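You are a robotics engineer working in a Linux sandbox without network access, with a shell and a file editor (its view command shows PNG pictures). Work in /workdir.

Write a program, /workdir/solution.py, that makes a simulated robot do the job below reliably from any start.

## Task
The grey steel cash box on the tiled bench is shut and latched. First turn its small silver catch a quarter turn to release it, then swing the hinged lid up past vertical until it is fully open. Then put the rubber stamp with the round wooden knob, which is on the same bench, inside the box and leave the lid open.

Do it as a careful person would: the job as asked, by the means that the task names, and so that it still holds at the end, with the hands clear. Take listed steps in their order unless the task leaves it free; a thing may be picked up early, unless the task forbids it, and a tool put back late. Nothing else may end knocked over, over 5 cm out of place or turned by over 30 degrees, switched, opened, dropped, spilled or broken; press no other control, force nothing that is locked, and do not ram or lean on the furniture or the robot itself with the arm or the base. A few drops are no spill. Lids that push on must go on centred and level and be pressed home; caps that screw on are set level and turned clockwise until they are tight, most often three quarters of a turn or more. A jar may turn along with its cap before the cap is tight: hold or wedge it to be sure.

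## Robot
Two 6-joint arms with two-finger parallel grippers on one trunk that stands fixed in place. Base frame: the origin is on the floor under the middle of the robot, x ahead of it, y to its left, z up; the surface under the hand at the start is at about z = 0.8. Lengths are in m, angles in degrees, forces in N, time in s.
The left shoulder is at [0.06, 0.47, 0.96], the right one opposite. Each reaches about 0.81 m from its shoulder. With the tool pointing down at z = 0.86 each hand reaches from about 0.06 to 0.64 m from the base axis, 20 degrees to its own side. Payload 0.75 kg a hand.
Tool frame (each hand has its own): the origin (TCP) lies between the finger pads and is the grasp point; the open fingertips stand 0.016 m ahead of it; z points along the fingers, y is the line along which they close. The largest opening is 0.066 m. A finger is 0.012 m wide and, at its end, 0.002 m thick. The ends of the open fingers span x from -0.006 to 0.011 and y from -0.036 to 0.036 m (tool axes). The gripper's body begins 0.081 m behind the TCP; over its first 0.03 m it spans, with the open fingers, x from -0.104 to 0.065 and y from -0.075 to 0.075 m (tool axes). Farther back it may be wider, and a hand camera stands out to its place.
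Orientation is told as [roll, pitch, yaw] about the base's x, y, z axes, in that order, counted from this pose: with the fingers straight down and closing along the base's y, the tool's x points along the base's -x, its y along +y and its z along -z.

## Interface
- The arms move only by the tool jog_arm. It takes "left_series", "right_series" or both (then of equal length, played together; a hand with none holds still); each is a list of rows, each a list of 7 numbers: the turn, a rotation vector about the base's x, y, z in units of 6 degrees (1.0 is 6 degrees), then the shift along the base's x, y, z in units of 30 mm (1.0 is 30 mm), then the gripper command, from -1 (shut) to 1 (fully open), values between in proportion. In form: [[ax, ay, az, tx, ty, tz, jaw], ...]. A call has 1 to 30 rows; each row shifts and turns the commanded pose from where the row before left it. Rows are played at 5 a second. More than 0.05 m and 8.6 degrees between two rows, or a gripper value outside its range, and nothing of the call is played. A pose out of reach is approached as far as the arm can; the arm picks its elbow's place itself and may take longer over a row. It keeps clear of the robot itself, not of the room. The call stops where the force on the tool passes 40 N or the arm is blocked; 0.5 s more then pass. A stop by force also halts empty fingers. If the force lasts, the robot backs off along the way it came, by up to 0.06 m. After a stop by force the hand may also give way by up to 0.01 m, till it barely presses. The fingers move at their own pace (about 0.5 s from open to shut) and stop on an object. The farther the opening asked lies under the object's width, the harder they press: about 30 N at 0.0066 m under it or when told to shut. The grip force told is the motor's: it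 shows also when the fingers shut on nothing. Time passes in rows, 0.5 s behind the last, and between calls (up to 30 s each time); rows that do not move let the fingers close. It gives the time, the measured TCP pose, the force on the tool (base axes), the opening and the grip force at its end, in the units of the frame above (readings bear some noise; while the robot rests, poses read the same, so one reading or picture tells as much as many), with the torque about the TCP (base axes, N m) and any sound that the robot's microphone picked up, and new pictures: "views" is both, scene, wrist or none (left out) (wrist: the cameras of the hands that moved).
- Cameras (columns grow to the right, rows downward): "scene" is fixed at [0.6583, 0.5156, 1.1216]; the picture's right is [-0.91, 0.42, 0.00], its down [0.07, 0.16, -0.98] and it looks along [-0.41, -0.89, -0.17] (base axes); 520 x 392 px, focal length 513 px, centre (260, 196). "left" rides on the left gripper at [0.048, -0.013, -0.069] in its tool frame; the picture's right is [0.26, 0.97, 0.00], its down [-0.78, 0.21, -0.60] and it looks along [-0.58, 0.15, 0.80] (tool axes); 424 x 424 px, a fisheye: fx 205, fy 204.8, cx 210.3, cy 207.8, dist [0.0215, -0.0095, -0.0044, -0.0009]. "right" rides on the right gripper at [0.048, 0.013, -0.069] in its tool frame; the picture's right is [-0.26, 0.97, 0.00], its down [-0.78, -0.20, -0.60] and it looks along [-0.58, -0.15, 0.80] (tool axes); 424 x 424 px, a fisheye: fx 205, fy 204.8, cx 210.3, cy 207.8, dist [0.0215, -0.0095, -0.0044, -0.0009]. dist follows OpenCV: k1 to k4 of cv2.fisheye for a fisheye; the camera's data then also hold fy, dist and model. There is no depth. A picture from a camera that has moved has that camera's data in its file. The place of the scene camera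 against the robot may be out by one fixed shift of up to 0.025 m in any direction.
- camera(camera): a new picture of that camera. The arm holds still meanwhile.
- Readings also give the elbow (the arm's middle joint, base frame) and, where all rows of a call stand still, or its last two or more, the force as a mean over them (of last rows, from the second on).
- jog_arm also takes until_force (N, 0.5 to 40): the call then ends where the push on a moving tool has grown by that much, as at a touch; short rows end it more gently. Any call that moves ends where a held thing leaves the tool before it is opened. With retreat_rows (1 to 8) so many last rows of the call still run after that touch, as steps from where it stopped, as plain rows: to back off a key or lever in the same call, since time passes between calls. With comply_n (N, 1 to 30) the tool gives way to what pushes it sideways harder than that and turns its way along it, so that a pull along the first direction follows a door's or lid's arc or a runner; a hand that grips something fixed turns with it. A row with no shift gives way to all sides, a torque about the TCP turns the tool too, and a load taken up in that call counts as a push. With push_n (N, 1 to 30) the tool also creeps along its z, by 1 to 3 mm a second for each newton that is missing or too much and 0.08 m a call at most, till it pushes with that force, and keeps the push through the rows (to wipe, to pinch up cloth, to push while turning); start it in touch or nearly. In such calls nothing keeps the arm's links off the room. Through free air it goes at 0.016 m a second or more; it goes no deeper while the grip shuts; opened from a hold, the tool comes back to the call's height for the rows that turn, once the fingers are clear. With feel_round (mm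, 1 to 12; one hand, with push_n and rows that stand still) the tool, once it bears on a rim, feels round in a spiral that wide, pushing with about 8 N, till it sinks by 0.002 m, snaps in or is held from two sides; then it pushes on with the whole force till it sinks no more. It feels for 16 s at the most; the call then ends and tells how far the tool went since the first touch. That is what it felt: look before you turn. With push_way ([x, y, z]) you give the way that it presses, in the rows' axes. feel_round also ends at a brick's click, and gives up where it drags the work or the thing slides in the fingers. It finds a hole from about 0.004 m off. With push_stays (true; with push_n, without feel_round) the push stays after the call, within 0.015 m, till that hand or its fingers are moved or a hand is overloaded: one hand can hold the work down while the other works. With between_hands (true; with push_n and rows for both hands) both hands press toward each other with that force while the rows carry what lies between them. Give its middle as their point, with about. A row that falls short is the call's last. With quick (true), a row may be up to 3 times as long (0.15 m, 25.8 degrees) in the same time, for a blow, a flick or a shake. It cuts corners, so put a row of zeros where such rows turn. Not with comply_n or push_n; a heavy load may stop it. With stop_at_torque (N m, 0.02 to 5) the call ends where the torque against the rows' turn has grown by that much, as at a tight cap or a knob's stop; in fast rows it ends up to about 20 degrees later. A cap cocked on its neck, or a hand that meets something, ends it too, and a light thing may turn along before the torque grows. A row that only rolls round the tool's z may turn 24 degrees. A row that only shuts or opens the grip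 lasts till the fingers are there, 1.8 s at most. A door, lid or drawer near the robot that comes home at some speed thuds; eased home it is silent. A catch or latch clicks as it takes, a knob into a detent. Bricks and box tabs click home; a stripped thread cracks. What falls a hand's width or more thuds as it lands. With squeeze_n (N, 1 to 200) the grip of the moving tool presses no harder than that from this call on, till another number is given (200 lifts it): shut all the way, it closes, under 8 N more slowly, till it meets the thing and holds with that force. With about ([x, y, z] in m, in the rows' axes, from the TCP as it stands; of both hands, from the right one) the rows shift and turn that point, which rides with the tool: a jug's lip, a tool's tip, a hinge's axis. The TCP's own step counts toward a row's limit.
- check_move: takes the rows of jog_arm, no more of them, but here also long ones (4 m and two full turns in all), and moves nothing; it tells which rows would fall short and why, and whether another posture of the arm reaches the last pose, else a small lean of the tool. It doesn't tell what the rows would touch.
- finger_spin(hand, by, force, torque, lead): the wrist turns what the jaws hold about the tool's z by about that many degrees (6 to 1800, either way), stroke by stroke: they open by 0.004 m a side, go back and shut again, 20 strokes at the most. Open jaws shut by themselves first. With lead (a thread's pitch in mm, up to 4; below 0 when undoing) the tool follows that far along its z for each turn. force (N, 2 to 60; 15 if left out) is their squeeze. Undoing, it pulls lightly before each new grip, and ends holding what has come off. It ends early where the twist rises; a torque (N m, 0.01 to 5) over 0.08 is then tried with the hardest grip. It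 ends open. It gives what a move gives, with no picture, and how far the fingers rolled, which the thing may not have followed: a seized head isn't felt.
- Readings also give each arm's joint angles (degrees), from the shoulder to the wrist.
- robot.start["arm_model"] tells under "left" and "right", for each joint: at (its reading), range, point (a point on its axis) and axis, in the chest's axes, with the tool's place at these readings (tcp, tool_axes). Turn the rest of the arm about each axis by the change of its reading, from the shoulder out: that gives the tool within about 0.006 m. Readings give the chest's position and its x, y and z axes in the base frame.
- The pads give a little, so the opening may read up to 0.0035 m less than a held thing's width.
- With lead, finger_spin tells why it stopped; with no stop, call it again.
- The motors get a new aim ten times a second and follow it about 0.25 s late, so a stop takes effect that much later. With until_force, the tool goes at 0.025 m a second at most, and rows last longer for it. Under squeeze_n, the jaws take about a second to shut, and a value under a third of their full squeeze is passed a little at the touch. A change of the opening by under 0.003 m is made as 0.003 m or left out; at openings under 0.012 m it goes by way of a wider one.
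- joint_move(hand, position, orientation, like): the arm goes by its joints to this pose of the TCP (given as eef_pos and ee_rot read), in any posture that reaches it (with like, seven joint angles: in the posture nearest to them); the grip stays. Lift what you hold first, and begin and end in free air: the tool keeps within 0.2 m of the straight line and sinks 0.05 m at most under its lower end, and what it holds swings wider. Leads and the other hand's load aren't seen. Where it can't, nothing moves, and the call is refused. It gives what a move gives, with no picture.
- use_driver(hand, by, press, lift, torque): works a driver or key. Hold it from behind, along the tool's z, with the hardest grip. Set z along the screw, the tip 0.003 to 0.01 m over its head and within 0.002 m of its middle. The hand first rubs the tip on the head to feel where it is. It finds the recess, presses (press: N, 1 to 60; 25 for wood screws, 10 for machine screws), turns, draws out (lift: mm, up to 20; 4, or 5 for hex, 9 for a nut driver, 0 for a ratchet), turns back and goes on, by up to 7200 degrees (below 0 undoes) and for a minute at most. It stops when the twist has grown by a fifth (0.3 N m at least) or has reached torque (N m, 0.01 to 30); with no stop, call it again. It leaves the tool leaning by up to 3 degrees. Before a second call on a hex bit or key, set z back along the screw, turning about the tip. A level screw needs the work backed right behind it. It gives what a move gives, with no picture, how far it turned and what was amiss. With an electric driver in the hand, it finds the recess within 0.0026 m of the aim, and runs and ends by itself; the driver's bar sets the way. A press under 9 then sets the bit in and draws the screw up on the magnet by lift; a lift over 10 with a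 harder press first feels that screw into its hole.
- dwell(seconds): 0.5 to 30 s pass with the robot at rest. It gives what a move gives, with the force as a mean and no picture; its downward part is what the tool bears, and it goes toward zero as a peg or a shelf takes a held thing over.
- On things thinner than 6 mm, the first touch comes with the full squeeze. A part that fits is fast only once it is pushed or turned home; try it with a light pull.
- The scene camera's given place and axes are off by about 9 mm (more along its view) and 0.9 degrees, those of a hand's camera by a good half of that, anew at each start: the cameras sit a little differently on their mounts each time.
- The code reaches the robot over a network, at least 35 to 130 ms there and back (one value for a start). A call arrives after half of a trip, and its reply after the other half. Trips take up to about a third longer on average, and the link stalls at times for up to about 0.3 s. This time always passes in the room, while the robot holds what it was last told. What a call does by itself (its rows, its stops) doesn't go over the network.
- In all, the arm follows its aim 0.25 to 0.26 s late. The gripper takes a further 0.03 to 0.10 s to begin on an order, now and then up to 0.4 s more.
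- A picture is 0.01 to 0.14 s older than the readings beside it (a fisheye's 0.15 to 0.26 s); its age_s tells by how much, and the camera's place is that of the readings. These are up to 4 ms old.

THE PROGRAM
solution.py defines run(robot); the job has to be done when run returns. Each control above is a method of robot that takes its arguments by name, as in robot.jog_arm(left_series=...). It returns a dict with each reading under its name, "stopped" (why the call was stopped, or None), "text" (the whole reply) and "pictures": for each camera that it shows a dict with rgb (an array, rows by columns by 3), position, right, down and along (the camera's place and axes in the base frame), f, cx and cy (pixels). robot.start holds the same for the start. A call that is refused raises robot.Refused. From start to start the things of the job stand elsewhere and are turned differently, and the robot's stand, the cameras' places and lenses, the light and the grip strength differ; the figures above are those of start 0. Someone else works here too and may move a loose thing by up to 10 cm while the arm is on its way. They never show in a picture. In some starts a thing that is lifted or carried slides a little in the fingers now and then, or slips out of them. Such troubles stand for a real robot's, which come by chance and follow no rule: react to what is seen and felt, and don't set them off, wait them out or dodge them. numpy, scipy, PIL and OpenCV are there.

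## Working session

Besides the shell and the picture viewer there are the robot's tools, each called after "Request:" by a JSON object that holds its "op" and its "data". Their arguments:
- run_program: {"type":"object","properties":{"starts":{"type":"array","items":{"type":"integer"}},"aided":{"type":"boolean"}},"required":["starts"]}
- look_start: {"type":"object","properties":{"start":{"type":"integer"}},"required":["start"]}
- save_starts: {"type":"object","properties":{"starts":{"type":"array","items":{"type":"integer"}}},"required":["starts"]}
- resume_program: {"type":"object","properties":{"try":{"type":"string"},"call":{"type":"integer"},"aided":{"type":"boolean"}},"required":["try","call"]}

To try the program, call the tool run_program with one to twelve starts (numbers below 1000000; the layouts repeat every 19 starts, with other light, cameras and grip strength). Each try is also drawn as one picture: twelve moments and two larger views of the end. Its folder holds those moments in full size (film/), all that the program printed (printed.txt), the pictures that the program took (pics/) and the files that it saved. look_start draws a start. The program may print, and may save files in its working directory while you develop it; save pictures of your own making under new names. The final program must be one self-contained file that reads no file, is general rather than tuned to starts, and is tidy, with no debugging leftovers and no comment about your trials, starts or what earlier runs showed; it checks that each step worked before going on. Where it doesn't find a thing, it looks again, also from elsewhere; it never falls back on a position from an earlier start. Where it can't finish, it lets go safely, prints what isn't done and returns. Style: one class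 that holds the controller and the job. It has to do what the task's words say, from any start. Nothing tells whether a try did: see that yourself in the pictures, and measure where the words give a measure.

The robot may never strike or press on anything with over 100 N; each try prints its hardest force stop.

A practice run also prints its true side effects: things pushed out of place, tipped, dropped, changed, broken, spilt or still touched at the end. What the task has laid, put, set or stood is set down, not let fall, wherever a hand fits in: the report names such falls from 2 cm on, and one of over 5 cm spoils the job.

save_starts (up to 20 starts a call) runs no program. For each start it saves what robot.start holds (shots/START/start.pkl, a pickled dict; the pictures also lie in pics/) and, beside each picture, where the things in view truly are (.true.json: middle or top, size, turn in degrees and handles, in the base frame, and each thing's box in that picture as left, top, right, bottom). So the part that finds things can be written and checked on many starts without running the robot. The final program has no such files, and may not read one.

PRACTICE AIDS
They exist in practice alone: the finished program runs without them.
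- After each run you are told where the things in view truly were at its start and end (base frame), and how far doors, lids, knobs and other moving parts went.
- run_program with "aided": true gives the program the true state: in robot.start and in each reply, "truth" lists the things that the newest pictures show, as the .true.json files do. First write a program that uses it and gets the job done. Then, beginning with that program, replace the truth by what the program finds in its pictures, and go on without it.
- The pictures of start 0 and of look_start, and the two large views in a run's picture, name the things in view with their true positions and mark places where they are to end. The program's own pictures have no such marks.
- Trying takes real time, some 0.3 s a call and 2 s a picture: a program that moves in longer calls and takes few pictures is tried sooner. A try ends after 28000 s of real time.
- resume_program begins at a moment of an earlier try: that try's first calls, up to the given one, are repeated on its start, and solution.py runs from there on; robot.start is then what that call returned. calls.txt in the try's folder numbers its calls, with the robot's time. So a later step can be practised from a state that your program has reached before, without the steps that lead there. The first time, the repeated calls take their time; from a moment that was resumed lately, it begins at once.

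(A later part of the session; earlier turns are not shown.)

```bash
cd /workdir; ls; ls src dev runs; wc -l src/*; cat src/a_head.py
```

```text
dev
pics
runs
shots
solution.py
src
start0
dev:
base.py
boxcal.py
dev2.py
dev3.py
e1.py
e2.py
e3.py
e4.py
e5.py
e6.py
e7.py
fingercal.pkl
fingercal.py
mont.py
t1.py
t2.py
t3.py
t4.py
t5.py
truth.py
tv.py
vis0.py

runs:
002_start1
003_start0
004_start1
004_start10
004_start2
004_start3
004_start5
004_start7
005_start3
006_start12
006_start14
006_start6
006_start8
007_start10
008_start10
009_start10
010_start10
011_start10

src:
a_head.py
b_see.py
c_move.py
d_plan.py
  315 src/a_head.py
  339 src/b_see.py
  202 src/c_move.py
  124 src/d_plan.py
  980 total
"""Unlatch the cash box, swing its lid fully open and put the rubber stamp inside.

The hand cameras are calibrated on the robot's own fingers. The box is found by
fitting its edges and the stamp by fitting its outline, anew before each touch.
Lengths are in m and angles in degrees, except in the estimator (radians).
"""
from functools import lru_cache
from itertools import product
from types import SimpleNamespace

import cv2
import numpy as np
from scipy.ndimage import maximum_filter
from scipy.spatial.distance import cdist
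from scipy.spatial.transform import Rotation

X, Y, Z = np.eye(3)

# The workplace: the bench, the robot's platform and the goods at the bench's far side.
BENCH = 0.8
WORK_LOW, WORK_HIGH = np.array([0.2, -0.55]), np.array([0.67, 0.35])
FIXED_BLOCKS = [([-0.3, -1.0, 0.5], [1.2, 1.0, BENCH]),
                ([-0.3, -0.7, 0.5], [0.17, 0.7, 0.84]),
                ([-0.3, -0.12, 0.5], [0.08, 0.12, 1.5]),
                ([0.68, -1.0, 0.5], [1.2, 1.0, 0.95])]

# The arms. Joints: waist, shoulder, elbow, forearm roll, wrist bend, wrist roll.
SIDE = {"left": 1, "right": -1}
SHOULDER = {hand: np.array([0.06, 0.47 * side, 0.96]) for hand, side in SIDE.items()}
UPPER_ARM, FOREARM, HAND_LENGTH, ELBOW_OFFSET = 0.3059, 0.3, 0.1997, 11.3
JOINT_LOW = np.array([-150, -95, 45, -125, 18, -165])
JOINT_HIGH = np.array([150, 64, 150, 125, 118, 165])
DEAD_BAND = np.array([0.15, 1.3, 0.45, 0.25, 0.35, 0.3])
PARKED = {hand: np.array([-20 * side, -35, 125, 0, 65, 0]) for hand, side in SIDE.items()}
STILL = np.zeros(6)
MAX_GAP = 0.066
TIPS = np.array([0.0027, 0.0, 0.016])
POSE_SPREAD = np.array([0.0035] * 3 + [0.05] * 3)
MOUNT_SPREAD = np.array([0.005] * 3 + [0.008] * 3)
SLOT = {"left": slice(3, 9), "right": slice(9, 15)}

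# The cash box in its own frame: origin under its middle, x to its front, z up.
BOX_X, BOX_Y, RIM, LID_TOP, WALL = 0.0745, 0.1, 0.063, 0.067, 0.003
TAB_X, TAB_Y = 0.0927, 0.0247
HINGE = np.array([-0.0767, 0.0, RIM])
PIVOT = np.array([0.083, 0.064, 0.0])
LID_OPEN, CATCH_OPEN = 100, 90

# The stamp in its own frame: origin under its block, z up through the knob.
KNOB = np.array([0.0, 0.0, 0.061])
KNOB_RADIUS = 0.017
STAMP_SPHERES = np.array([[-0.018, 0, 0.014, 0.019], [0.018, 0, 0.014, 0.019], [0, 0, 0.04, 0.012], [*KNOB, KNOB_RADIUS]])

# How the hand works: finger openings, the lid angle at which the fork slips in, the height over the box.
CATCH_GAP, FORK_GAP, RELEASE_GAP = 0.024, 0.036, 0.052
FORK_BELOW = -2
PLACE_ABOVE = 0.095


def sin(deg):
    return np.sin(np.radians(deg))


def cos(deg):
    return np.cos(np.radians(deg))


def ry(deg):
    c, s = cos(deg), sin(deg)
    return np.array([[c, 0, s], [0, 1, 0], [-s, 0, c]])


def rz(deg):
    c, s = cos(deg), sin(deg)
    return np.array([[c, -s, 0], [s, c, 0], [0, 0, 1]])


def turn(vector):
    return cv2.Rodrigues(np.asarray(vector, float))[0]


def turn_between(start, end):
    return Rotation.from_matrix(end @ start.T).as_rotvec()


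def unit(vectors):
    return vectors / (np.linalg.norm(vectors, axis=-1, keepdims=True) + 1e-12)


def wrap(deg):
    return (deg + 180) % 360 - 180


def bearing(vector):
    return np.degrees(np.arctan2(vector[1], vector[0]))


def leaning(heading, lean):
    """The direction that leans from straight down toward a heading."""
    return rz(heading) @ [sin(lean), 0, -cos(lean)]


def tool_axes(aim, closing):
    """The tool's axes with the fingers along aim, closing as near as may be along closing."""
    y = unit(closing - aim * (closing @ aim))
    return np.column_stack([np.cross(y, aim), y, aim])


def forward(hand, joints):
    """The elbow, the wrist, the TCP and the tool's axes at these joint angles."""
    waist, shoulder, elbow, roll, bend, spin = joints
    lower = rz(waist) @ ry(shoulder + elbow)
    axes = lower @ rz(roll) @ ry(bend) @ rz(spin)
    at_elbow = SHOULDER[hand] + UPPER_ARM * rz(waist) @ ry(shoulder + ELBOW_OFFSET)[:, 2]
    at_wrist = at_elbow + FOREARM * lower[:, 2]
    return at_elbow, at_wrist, at_wrist + HAND_LENGTH * axes[:, 2], axes


def inverse(hand, tcp, axes):
    """The joint angles for a pose; a pose too far away gives the stretched arm."""
    wrist = tcp - HAND_LENGTH * axes[:, 2] - SHOULDER[hand]
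    fold = (wrist @ wrist - UPPER_ARM ** 2 - FOREARM ** 2) / (2 * UPPER_ARM * FOREARM)
    fold = np.degrees(np.arccos(np.clip(fold, -1, 1)))
    slope = (bearing([wrist[2], np.hypot(*wrist[:2])])
             - bearing([UPPER_ARM + FOREARM * cos(fold), FOREARM * sin(fold)]))
    rest = (rz(bearing(wrist)) @ ry(slope + fold)).T @ axes
    return np.array([bearing(wrist), slope - ELBOW_OFFSET, fold + ELBOW_OFFSET, bearing(rest[:, 2]),
                     np.degrees(np.arccos(np.clip(rest[2, 2], -1, 1))),
                     bearing([-rest[2, 0], rest[2, 1]])])


def strain(joints):
    """How awkward a posture is; infinite where it is too near the arm's limits."""
    if (joints < JOINT_LOW).any() or (joints > JOINT_HIGH).any():
        return np.inf
    return (0.08 * abs(joints[3]) + 0.4 * max(0, 60 - joints[2]) + 0.3 * max(0, 35 - joints[4])
            + 0.1 * max(0, abs(joints[5]) - 130))


def rows_between(start, end, step):
    """Rows of jog_arm, without the gripper's value, that lead from one pose to another."""
    rotation, shift = np.degrees(turn_between(start[1], end[1])), end[0] - start[0]
    count = int(np.ceil(max(np.linalg.norm(rotation) / 7, np.linalg.norm(shift) / step, 1)))
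    return [np.concatenate([rotation / 6, shift / 0.03]) / count] * count


def finger_section(gap, depth):
    """The corners of a finger's cross-section, so far behind its tip (tool frame)."""
    xs = -0.0021 - 0.362 * depth, 0.0076 + 0.203 * depth
    ys = gap / 2 + 0.1 * depth, gap / 2 + 0.002 + 0.432 * min(depth, 0.05)
    return np.array([[x, y, TIPS[2] - depth] for x in xs for y in ys])


@lru_cache(maxsize=None)
def hand_spheres(gap, with_tips):
    """Spheres (x, y, z, radius) that fill the gripper, in the tool frame."""
    spheres = [[x, y, -0.097, 0.019] for x in (-0.014, 0.014) for y in np.linspace(-0.06, 0.06, 6)]
    spheres += [[0.047, y, z, 0.02] for y in (-0.015, 0.015) for z in (-0.08, -0.1)]
    spheres += [[x, 0, z, 0.027] for x in (-0.05, -0.08) for z in (-0.105, -0.135)]
    spheres += [[0, 0, z, 0.04] for z in (-0.135, -0.165, -0.2)]
    for depth in (0.002, 0.009, 0.018, 0.029, 0.042, 0.057, 0.075)[0 if with_tips else 5:]:
        corners = finger_section(gap, depth)
        (x0, y0, z), (x1, y1, _) = corners[0], corners[3]
        radius = (y1 - y0) / 2 + 0.001
        spheres += [[x, side * (y0 + y1) / 2, z, radius]
                    for x in np.linspace(x0 + radius, x1 - radius, 3) for side in (1, -1)]
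    return np.array(spheres)


def block(low, high, axes=np.eye(3), origin=np.zeros(3)):
    """A cuboid as its middle, axes and half sizes."""
    low, high = np.array(low, float), np.array(high, float)
    return origin + axes @ (low + high) / 2, axes, (high - low) / 2


def block_corners(cuboid):
    middle, axes, half = cuboid
    return middle + (np.array(list(product((-1, 1), repeat=3))) * half) @ axes.T


def box_blocks(lid, catch):
    """The parts of the box in its own frame, with lid and catch at these angles."""
    back, front, swing = HINGE[0] + BOX_X, BOX_X - HINGE[0], ry(-lid)
    parts = {
        "body": block([-BOX_X, -BOX_Y, 0], [BOX_X, BOX_Y, RIM if lid else LID_TOP]),
        "tab": block([front, -TAB_Y, 0], [TAB_X - HINGE[0], TAB_Y, LID_TOP - RIM], swing, HINGE),
        "tongue": block([-0.027, -0.0048, 0.068], [0.0085, 0.0048, 0.071], rz(catch), PIVOT),
        "wing": block([-0.0146, -0.0018, 0.071], [0.0078, 0.0018, 0.0843], rz(catch), PIVOT),
        "bracket": block([-0.0085, -0.008, 0.045], [0.007, 0.008, 0.06], origin=PIVOT)}
    if lid:
        parts["lid"] = block([-back, -BOX_Y, 0], [front, BOX_Y, LID_TOP - RIM], swing, HINGE)
    return parts


def edge_samples(cuboid, spacing):
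    """Points along a cuboid's edges, with the edges' directions; thin sides are left out."""
    middle, axes, half = cuboid
    points, directions = [], []
    for axis, a, b in product(range(3), (-1, 1), (-1, 1)):
        count = int(2 * half[axis] / spacing)
        local = np.tile(np.roll([0.0, a, b], axis), (count, 1))
        local[:, axis] = (2 * np.arange(count) + 1) / max(count, 1) - 1
        points.append(middle + (local * half) @ axes.T)
        directions.append(np.tile(axes[:, axis], (count, 1)))
    return np.concatenate(points), np.concatenate(directions)


def in_sight(points, eye, cuboids):
    """Which of the points no cuboid hides from the eye."""
    seen = np.ones(len(points), bool)
    for middle, axes, half in cuboids:
        start, way = (points - middle) @ axes, (eye - points) @ axes + 1e-12
        near, far = (-half + 1e-4 - start) / way, (half - 1e-4 - start) / way
        seen &= np.minimum(near, far).max(1).clip(0) >= np.maximum(near, far).min(1).clip(None, 1)
    return seen


def stamp_hulls():
    """Point sets whose convex hulls make up the stamp: block, neck and knob."""
    def rings(profile):
        return np.array([[r * cos(a), r * sin(a), z] for z, r in profile for a in range(0, 360, 24)])
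    ball = [(KNOB[2] + KNOB_RADIUS * sin(a), KNOB_RADIUS * cos(a)) for a in range(-30, 91, 20)]
    return [block_corners(block([-0.031, -0.016, 0.004], [0.031, 0.016, 0.018])),
            rings([(0.018, 0.0075), (0.036, 0.0075)]), rings([(0.036, 0.0075)] + ball)]


STAMP_HULLS = stamp_hulls()
STAMP_POINTS = np.concatenate(STAMP_HULLS + [STAMP_HULLS[0][::2] * [1, 1, 0]])
STAMP_RESTS = [np.eye(3), ry(90) @ rz(90), ry(108)]


def project(lens, points):
    """Fisheye pixels of points in the camera's frame."""
    radius = np.hypot(points[..., 0], points[..., 1]) + 1e-12
    angle = np.arctan2(radius, points[..., 2])
    bent = angle * np.polyval(lens.bend, np.minimum(angle, 1.4) ** 2)
    return points[..., :2] * (bent / radius)[..., None] * lens.focus + lens.centre


def pixel_rays(lens, shape):
    """The direction of each pixel in the camera's frame."""
    flat = (np.dstack(np.meshgrid(np.arange(shape[1]), np.arange(shape[0]))) - lens.centre) / lens.focus
    angles = np.linspace(0, 1.4, 200)
    angle = np.interp(np.linalg.norm(flat, axis=2), angles * np.polyval(lens.bend, angles ** 2), angles)
    return np.dstack([unit(flat) * np.sin(angle)[..., None], np.cos(angle)])


def sample(image, pixels, outside=0):
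    pixels = pixels.astype(np.float32)
    return cv2.remap(image, pixels[..., 0], pixels[..., 1], cv2.INTER_LINEAR, borderValue=outside)


def fill_hull(image, pixels):
    cv2.fillConvexPoly(image, cv2.convexHull(np.round(pixels * 16).astype(np.int32)), 1, shift=4)


def grow(mask, pixels):
    shape = cv2.getStructuringElement(cv2.MORPH_ELLIPSE, (2 * pixels + 1,) * 2)
    return cv2.dilate(mask.astype(np.uint8), shape) > 0


def peaks_of(scores, count, apart):
    """Row and column of the highest positive peaks of a score map."""
    tops = np.argwhere((scores == cv2.dilate(scores, np.ones((apart, apart)))) & (scores > 0))
    return tops[np.argsort(-scores[tuple(tops.T)])[:count]]


def match_edges(view, hidden, points, directions, reach):
    """For model edge points (camera frame): the picture's edge nearby, its normal and its weight."""
    pixels = project(view.lens, points)
    along = unit(project(view.lens, points + 1e-4 * directions) - pixels)
    normal = along[:, ::-1] * [1, -1]
    lines = pixels[:, None] + np.arange(-reach - 2, reach + 3)[:, None] * normal[:, None]
    profile = sum(sample(view.colour, lines + k * along[:, None]) for k in (-1.3, 0, 1.3)) / 3
    slope = np.linalg.norm(profile[:, 2:] - profile[:, :-2], axis=2) / 3.46
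    before, here, after = slope[:, :-2], slope[:, 1:-1], slope[:, 2:]
    offset = np.arange(-reach, reach + 1) + np.clip(
        0.5 * (before - after) / np.minimum(before - 2 * here + after, -1e-6), -0.5, 0.5)
    covered = sample(hidden, lines[:, 2:-2], 1) > 0
    strength = np.where((here >= before) & (here > after) & ~covered, here, 0)
    appeal = np.minimum(strength, 0.04 + 0.2 * strength) * np.exp(-(offset / (0.9 * reach)) ** 2)
    best = np.arange(len(points)), appeal.argmax(1)
    return SimpleNamespace(pixels=pixels + offset[best][:, None] * normal, normal=normal, miss=offset[best],
                           weight=np.clip(strength[best] / 0.025, 0, 1) ** 2 * ~covered[:, reach],
                           seen=~covered[:, reach])


def fit_edges(view, hidden, place, start, mean, cov, reaches, noise):
    """Fit a model to a picture's edges, under a prior.

    place(x) gives the model's edge points and directions in the camera's frame. The result holds
    the parameters, and the picture's own information about them as a quadratic form.
    """
    x, prior = start.copy(), np.linalg.inv(cov)
    for reach in reaches:
        match = match_edges(view, hidden, *place(x), reach)

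        def misses(at):
            return ((project(view.lens, place(at)[0]) - match.pixels) * match.normal).sum(1)

        miss = misses(x)
        jacobian = np.column_stack([(misses(x + 1e-6 * d) - miss) / 1e-6 for d in np.eye(len(x))])
        step = np.zeros(len(x))
        for _ in range(4):
            weight = match.weight / (1 + ((miss + jacobian @ step) / (0.25 * reach)) ** 2) / noise ** 2
            info, pull = jacobian.T @ (jacobian * weight[:, None]), -jacobian.T @ (weight * miss)
            step = np.linalg.solve(info + prior, pull + prior @ (mean - x))
        x += step
    return SimpleNamespace(x=x, info=info, pull=pull - info @ step)


def edge_support(view, hidden, points, directions):
    """How many model edge points lie on an edge of the picture, and how many are in view."""
    match = match_edges(view, hidden, points, directions, 3)
    return (match.weight * np.exp(-(match.miss / 1.5) ** 4)).sum(), match.seen.sum()
```

```bash
cd /workdir; cat src/b_see.py
```

```text
class CashBoxJob:
    """The controller of both arms and the job that they do."""

    def __init__(self, robot):
        self.robot = robot
        self.now = robot.start
        self.gap = {hand: min(self.now[hand + "_finger_gap"], MAX_GAP) for hand in SIDE}
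        self.lag = {hand: np.zeros(6) for hand in SIDE}
        self.load = {hand: np.zeros((0, 4)) for hand in SIDE}
        self.mount = {hand: (np.zeros(6), np.diag(MOUNT_SPREAD ** 2)) for hand in SIDE}
        self.last_posture = {hand: self.joints(hand) for hand in SIDE}
        # The estimate: the box's x, y and yaw, then each tool's true shift and turn from its readings.
        self.state = np.zeros(15)
        self.cov = np.diag(np.concatenate([[1, 1, 1], POSE_SPREAD, POSE_SPREAD]) ** 2)
        self.box_known = False
        self.lid = self.catch = 0
        self.stamp = None
        self.random = np.random.default_rng(0)

    # ---------------------------------------------------------------- where things are

    def reading(self, hand):
        """The TCP and the tool's axes as the motors tell them."""
        axes = Rotation.from_euler("xyz", self.now[hand + "_ee_rot"], degrees=True).as_matrix()
        return np.array(self.now[hand + "_eef_pos"]), axes @ np.diag([-1.0, 1.0, -1.0])

    def joints(self, hand):
        return inverse(hand, *self.reading(hand))

    def corrected(self, hand, tcp, axes):
        error = self.state[SLOT[hand]]
        return tcp + error[:3], turn(error[3:]) @ axes

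    def pose(self, hand):
        """The TCP and the tool's axes as they truly are, by the estimate."""
        return self.corrected(hand, *self.reading(hand))

    def joints_for(self, hand, tcp, axes):
        error = self.state[SLOT[hand]]
        return inverse(hand, tcp - error[:3], turn(-error[3:]) @ axes)

    def box_frame(self, place=None):
        x, y, yaw = self.state[:3] if place is None else place
        return np.array([x, y, BENCH]), rz(np.degrees(yaw))

    def on_box(self, point):
        origin, axes = self.box_frame()
        return origin + axes @ point

    # ---------------------------------------------------------------- cameras

    def mounting(self, hand, error=None):
        """The camera's place and axes in the tool frame."""
        error, side = self.mount[hand][0] if error is None else error, SIDE[hand]
        axes = tool_axes(unit(np.array([-0.577, 0.153 * side, 0.8022])), np.array([-0.775, 0.205 * side, -0.597]))
        return np.array([0.048, -0.013 * side, -0.07]) + error[:3], turn(error[3:]) @ axes

    def camera(self, view, error=None):
        """The camera's place and axes in the base frame."""
        error = self.state[SLOT[view.hand]] if error is None else error
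        tool = turn(error[3:]) @ view.axes
        return view.tcp + error[:3] + tool @ view.mount[0], tool @ view.mount[1]

    def pixels_of(self, view, points):
        eye, axes = self.camera(view)
        return project(view.lens, (points - eye) @ axes)

    def ground_of(self, view, height):
        """Where each pixel's ray meets the level so high above the bench."""
        eye, axes = self.camera(view)
        rays = view.rays @ axes.T
        return eye + rays * ((BENCH + height - eye[2]) / np.minimum(rays[..., 2:], -1e-3))

    def calibrate(self, view):
        """Refine the camera's mounting from the edges of the fingers in its picture."""
        points, directions = [], []
        for corner, depths in ((3, np.linspace(0.002, 0.03, 12)), (0, np.linspace(0.003, 0.05, 12))):
            line = np.array([finger_section(view.gap, depth)[corner] for depth in depths])
            points += list(line)
            directions += [unit(line[-1] - line[0])] * len(line)
        points += [[x, view.gap / 2, TIPS[2]] for x in np.linspace(0.001, 0.0045, 4)]
        directions += [X] * 4
        points, directions = (np.concatenate([a, np.multiply(a, [1, -1, 1])]) for a in (points, directions))

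        def place(error):
            eye, axes = self.mounting(view.hand, error)
            return (points - eye) @ axes, directions @ axes

        free = np.zeros(view.colour.shape[:2], np.float32)
        mean, cov = self.mount[view.hand]
        starts = [mean] + list(self.random.multivariate_normal(mean, cov, 6))
        fits = [fit_edges(view, free, place, x, mean, cov, (24, 14, 8, 4, 3, 3), 0.8) for x in starts]
        support = [edge_support(view, free, *place(fit.x))[0] for fit in fits]
        if max(support) > 0.7 * len(points):
            fit = fits[int(np.argmax(support))]
            self.mount[view.hand] = fit.x, np.linalg.inv(np.linalg.inv(cov) + fit.info)

    def read_picture(self, hand, calibrate=False):
        """Prepare the hand's newest picture: even out the light, mask the fingers, mark what is wooden."""
        picture = self.now["pictures"][hand]
        lens = SimpleNamespace(focus=np.array([picture["f"], picture["fy"]]), bend=[*picture["dist"][::-1], 1],
                               centre=np.array([picture["cx"], picture["cy"]]))
        rgb = cv2.GaussianBlur(picture["rgb"].astype(np.float32), (0, 0), 0.7)
        tcp, axes = self.reading(hand)
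        view = SimpleNamespace(hand=hand, tcp=tcp, axes=axes, lens=lens, rays=pixel_rays(lens, rgb.shape),
                               gap=self.now[hand + "_finger_gap"], mount=self.mounting(hand))
        self.age_estimate(hand)

        in_lens = view.rays[..., 2] > cos(57.5)
        ground = self.ground_of(view, 0)[..., :2]
        on_bench = in_lens & (ground > WORK_LOW - [0, 0.1]).all(2) & (ground < WORK_HIGH + 0.1).all(2)
        colours = rgb[on_bench if on_bench.sum() > 3000 else in_lens]
        brightness = colours.min(1)
        low, high = np.percentile(brightness, [80, 94])
        view.colour = rgb / np.median(colours[(brightness >= low) & (brightness <= high)], 0).clip(40)

        if calibrate:
            self.calibrate(view)
            view.mount = self.mounting(hand)
        hidden = (~in_lens).astype(np.uint8)
        hidden[[0, -1]] = hidden[:, [0, -1]] = 1
        depths = np.linspace(0, 0.07, 15)
        for side, near, far in [(side, *pair) for side in (1, -1) for pair in zip(depths, depths[1:])]:
            piece = np.concatenate([finger_section(view.gap, near), finger_section(view.gap, far)])
            piece[[2, 3, 6, 7], 0] += 0.003 * (near > 0.04)
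            fill_hull(hidden, project(lens, (piece * [1, side, 1] - view.mount[0]) @ view.mount[1]))
        view.hidden = grow(hidden, 3)

        red, green, blue = np.moveaxis(cv2.GaussianBlur(view.colour, (0, 0), 0.8), 2, 0)
        warmth = (red - blue) / (red + green + blue + 0.15)
        view.wood = (warmth > 0.115) & (green > blue) & (green > 0.4 * red) & ~view.hidden
        view.hidden_from_box = (view.hidden | grow(view.wood, 3)).astype(np.float32)
        return view

    def age_estimate(self, hand):
        """The tool's error changes with the arm's posture: forget it as far as the arm has moved."""
        posture = self.joints(hand)
        change = np.linalg.norm(wrap(posture - self.last_posture[hand]) * [1, 1, 1, 1, 1, 0.25]) + 4
        self.last_posture[hand] = posture
        keep, spread = np.ones(15), np.zeros(15)
        keep[SLOT[hand]], spread[SLOT[hand]] = np.exp(-0.5 * (change / 90) ** 2), POSE_SPREAD
        self.state = self.state * keep
        self.cov = self.cov * np.outer(keep, keep) + np.diag(spread ** 2 * (1 - keep ** 2))

    # ---------------------------------------------------------------- seeing the box

    def box_edges(self, view, x, parts, names):
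        """A function that puts the visible edges of the named parts into the camera's frame."""
        spacing = {"body": 0.006, "lid": 0.008, "tab": 0.0045, "tongue": 0.0031, "wing": 0.0031}
        points, directions = map(np.concatenate, zip(*[edge_samples(parts[n], spacing[n]) for n in names]))
        origin, axes = self.box_frame(x[:3])
        seen = in_sight(points, (self.camera(view, x[3:])[0] - origin) @ axes, parts.values())
        tab_middle, tab_axes, tab_half = parts["tab"]
        on_tab = (points - tab_middle) @ tab_axes
        seen &= (abs(on_tab + tab_half * X) > [1e-4, TAB_Y, 0.0021]).any(1)
        points, directions = points[seen], directions[seen]

        def place(at):
            (origin, axes), (eye, camera) = self.box_frame(at[:3]), self.camera(view, at[3:])
            return (points @ axes.T + origin - eye) @ camera, directions @ axes.T @ camera

        return place

    def support(self, view, x, names, lid=None, catch=None):
        """The share of the named parts' visible edges that the picture bears out, and their number."""
        parts = box_blocks(self.lid if lid is None else lid, self.catch if catch is None else catch)
        points, directions = self.box_edges(view, x, parts, names)(x)
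        hits, count = edge_support(view, view.hidden_from_box, points, directions) if len(points) else (0, 0)
        return hits / (count + 2), count

    def box_guesses(self, view):
        """Places (x, y, yaw) where something grey fills the box's footprint and has edges round its top."""
        cell = 0.004
        xs, ys = (np.arange(low - 0.12, high + 0.12, cell) for low, high in zip(WORK_LOW, WORK_HIGH))
        grid = np.dstack(np.meshgrid(xs, ys, [BENCH], indexing="ij"))
        foot, top = self.pixels_of(view, grid + Z * 0.004), self.pixels_of(view, grid + Z * RIM)
        brightness = view.colour.mean(2)
        grey = np.clip((0.88 - brightness) / 0.08, 0, 2) * (np.ptp(view.colour, axis=2) < 0.3 * brightness + 0.04) - 1
        grey[view.hidden_from_box > 0] = 0
        filled = np.minimum(sample(grey, foot), sample(grey, top))
        filled[grid[..., 0] < WORK_LOW[0]] = -1
        slopes = np.dstack(np.gradient(sample(brightness, top)))
        slopes[grow(sample(view.hidden_from_box, top, 1), 1)] = 0
        span = np.arange(-36, 37) * cell
        offsets = np.dstack(np.meshgrid(span, span, [0], indexing="ij"))

        def mean_over(image, region):
            kernel = (region / region.sum()).astype(np.float32)
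            return cv2.filter2D(image.astype(np.float32), -1, kernel, borderType=cv2.BORDER_CONSTANT)

        yaws, scores = np.arange(0, 180, 5), []
        for yaw in yaws:
            beyond = abs(offsets @ rz(yaw))[..., :2] - [BOX_X, BOX_Y]
            across = abs(slopes @ rz(yaw)[:2, :2])
            score = mean_over(filled, beyond.max(2) < 0) - 0.3 * mean_over(filled, abs(beyond.max(2) - 0.012) < 0.012)
            for axis in (0, 1):
                edges = np.clip((across[..., axis] - 2 * across[..., 1 - axis]) / 0.04, 0, 1)
                side = (abs(beyond[..., axis]) < cell) & (beyond[..., 1 - axis] < 0)
                score += 0.7 * mean_over(cv2.dilate(edges, np.ones((3, 3))), side)
            scores.append(score)
        scores = np.array(scores)
        tops = (scores == maximum_filter(scores, (5, 7, 7), mode=("wrap", "nearest", "nearest"))) & (scores > 0.6)
        best = sorted(np.argwhere(tops), key=lambda index: -scores[tuple(index)])[:8]
        return [[xs[i], ys[j], np.radians(yaws[k])] for k, i, j in best]

    def fit_box(self, view, start, reaches):
        """Fit the box to a picture from a first guess, which binds its place only loosely."""
        names = ["body", "tab"] + ["lid"] * bool(self.lid)
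        slot, parts = SLOT[view.hand], box_blocks(self.lid, self.catch)
        mean, cov = np.concatenate([start[:3], self.state[slot]]), np.diag([0.03 ** 2] * 2 + [0.3 ** 2] * 7)
        cov[3:, 3:] = self.cov[slot, slot]
        fit = SimpleNamespace(x=np.array(start, float))
        for stage in (reaches, (3, 3)):
            place = self.box_edges(view, fit.x, parts, names)
            fit = fit_edges(view, view.hidden_from_box, place, fit.x, mean, cov, stage, 2.0)
        fit.share, fit.count = self.support(view, fit.x, names)
        fit.score = fit.share * min(1, fit.count / 90) - 0.004 * (fit.x - mean) @ np.linalg.solve(cov, fit.x - mean)
        return fit

    def front_evidence(self, view, x):
        """How well tab and catch, and the lid if it is open, show at the side taken for the front."""
        groups = [["tab"], ["tongue", "wing"]] + [["lid"]] * bool(self.lid)
        return sum(self.support(view, x, names)[0] for names in groups)

    def search_box(self, view):
        """Search the whole picture for the box, and tell its front from its back."""
        error = self.state[SLOT[view.hand]]
        fits = [self.fit_box(view, np.concatenate([guess, error]), (14, 10, 7, 4))
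                for guess in self.box_guesses(view) for guess in (guess, np.add(guess, np.pi * Z))]
        best = max(fits, key=lambda fit: fit.score, default=None)
        if best is None or best.score < 0.55:
            return None
        both = [best, self.fit_box(view, best.x + np.pi * np.eye(9)[2], (5,))]
        evidence = [self.front_evidence(view, fit.x) for fit in both]
        return both[int(np.argmax(evidence))] if abs(evidence[0] - evidence[1]) > 0.3 else None

    def see_box(self, view):
        """Find the box in a picture and update the estimate; tells whether it was found."""
        used = np.r_[0:3, SLOT[view.hand]]
        fit = None
        if self.box_known:
            mean = self.state[used]
            tries = self.random.multivariate_normal(mean, self.cov[np.ix_(used, used)], 4)
            fits = [self.fit_box(view, mean, (5,))] + [self.fit_box(view, x, (12, 8, 5)) for x in [mean, *tries]]
            fit = max(fits, key=lambda f: f.score)
        if fit is None or fit.score < 0.7:
            other = self.search_box(view)
            if other is not None and (fit is None or other.score > fit.score + 0.05):
                fit = other
        if fit is None or fit.score < 0.55:
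            return False
        fit.x[2] = self.state[2] + np.radians(wrap(np.degrees(fit.x[2] - self.state[2])))
        if not self.box_known or not self.fuse(fit, used, 25):
            self.state[:3] = fit.x[:3]
            self.loosen_box(0.1, 60)
            self.fuse(fit, used, np.inf)
        self.box_known = True
        return True

    def fuse(self, fit, used, limit):
        """Merge a fit into the estimate, unless the two disagree by more than the limit."""
        prior = np.linalg.inv(self.cov)
        info, pull, off = prior.copy(), np.zeros(15), fit.x - self.state[used]
        info[np.ix_(used, used)] += fit.info
        pull[used] = fit.pull + fit.info @ off
        step = np.linalg.solve(info, pull)
        rest = step[used] - off
        if step @ prior @ step + rest @ fit.info @ rest - 2 * fit.pull @ rest > limit:
            return False
        self.state, self.cov = self.state + step, np.linalg.inv(info)
        self.cov = (self.cov + self.cov.T) / 2
        return True

    def loosen_box(self, shift, angle):
        self.cov[:3, :3] += np.diag([shift, shift, np.radians(angle)]) ** 2

    # ---------------------------------------------------------------- seeing the stamp

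    @staticmethod
    def stamp_frame(x, y, yaw, rest):
        """The frame of a stamp that rests on the bench with its middle over (x, y)."""
        axes = rz(yaw) @ STAMP_RESTS[rest]
        middle = axes @ KNOB * 0.6
        return np.array([x - middle[0], y - middle[1], BENCH - (STAMP_POINTS @ axes[2]).min()]), axes

    def stamp_score(self, view, place, rest):
        """How much of the stamp's outline is filled with wood, less the wood just outside it."""
        origin, axes = self.stamp_frame(*place, rest)
        hulls = [self.pixels_of(view, origin + hull @ axes.T) for hull in STAMP_HULLS]
        every = np.concatenate(hulls)
        rim = max(2, int(0.1 * np.ptp(every, axis=0).max()))
        low, high = every.min(0).astype(int) - rim - 1, every.max(0).astype(int) + rim + 2
        if rim > 40 or (low < -60).any() or (high > np.array(view.wood.shape[::-1]) + 60).any():
            return -1
        low = low.clip(0)
        window = np.s_[low[1]:max(high[1], 0), low[0]:max(high[0], 0)]
        wood, free = view.wood[window], ~view.hidden[window]
        if not wood.any():
            return 0
        outline = np.zeros(wood.shape, np.uint8)
        for hull in hulls:
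            fill_hull(outline, hull - low)
        inside = outline > 0
        ring = grow(outline, rim) & ~inside
        shown = max((inside & free).sum(), 0.7 * inside.sum(), 40)
        return ((wood & inside).sum() - (wood & ring).sum()) / shown

    def see_stamp(self, view):
        """Find the stamp on the bench, standing or lying; tells whether it was found."""
        cell = 0.003
        grid = np.dstack(np.meshgrid(*[np.arange(a, b, cell) for a, b in zip(WORK_LOW - 0.03, WORK_HIGH)],
                                     [BENCH + 0.035], indexing="ij"))
        wood = sample(view.wood.astype(np.float32), self.pixels_of(view, grid))
        spots = cv2.GaussianBlur(wood, (0, 0), 6) - 1.5 * cv2.GaussianBlur(wood, (0, 0), 16)
        eye, found = self.camera(view)[0], []
        for spot in peaks_of(spots - 0.05, 3, 15):
            ray = grid[tuple(spot)] - eye
            for rest, height in enumerate((0.04, 0.018, 0.025)):
                x, y, _ = eye + ray * (BENCH + height - eye[2]) / ray[2]
                place = max((np.array([x, y, yaw]) for yaw in range(0, 360 if rest else 180, 30)),
                            key=lambda p: self.stamp_score(view, p, rest))
                score, size = self.stamp_score(view, place, rest), 0.008
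                while size > 0.0004:
                    nearby = [place + side * size * d for d in np.diag([1, 1, 2500]) for side in (1, -1)]
                    scores = [self.stamp_score(view, p, rest) for p in nearby]
                    if max(scores) > score:
                        score, place = max(scores), nearby[int(np.argmax(scores))]
                    else:
                        size /= 2
                if place[0] < WORK_HIGH[0]:
                    found.append((score - 0.06 * bool(rest), rest, place))
        score, rest, place = max(found, key=lambda f: f[0], default=(0, 0, None))
        if score < 0.5:
            return False
        origin, axes = self.stamp_frame(*place, rest)
        self.stamp = SimpleNamespace(origin=origin, axes=axes, upright=rest == 0, score=score)
        return True
```

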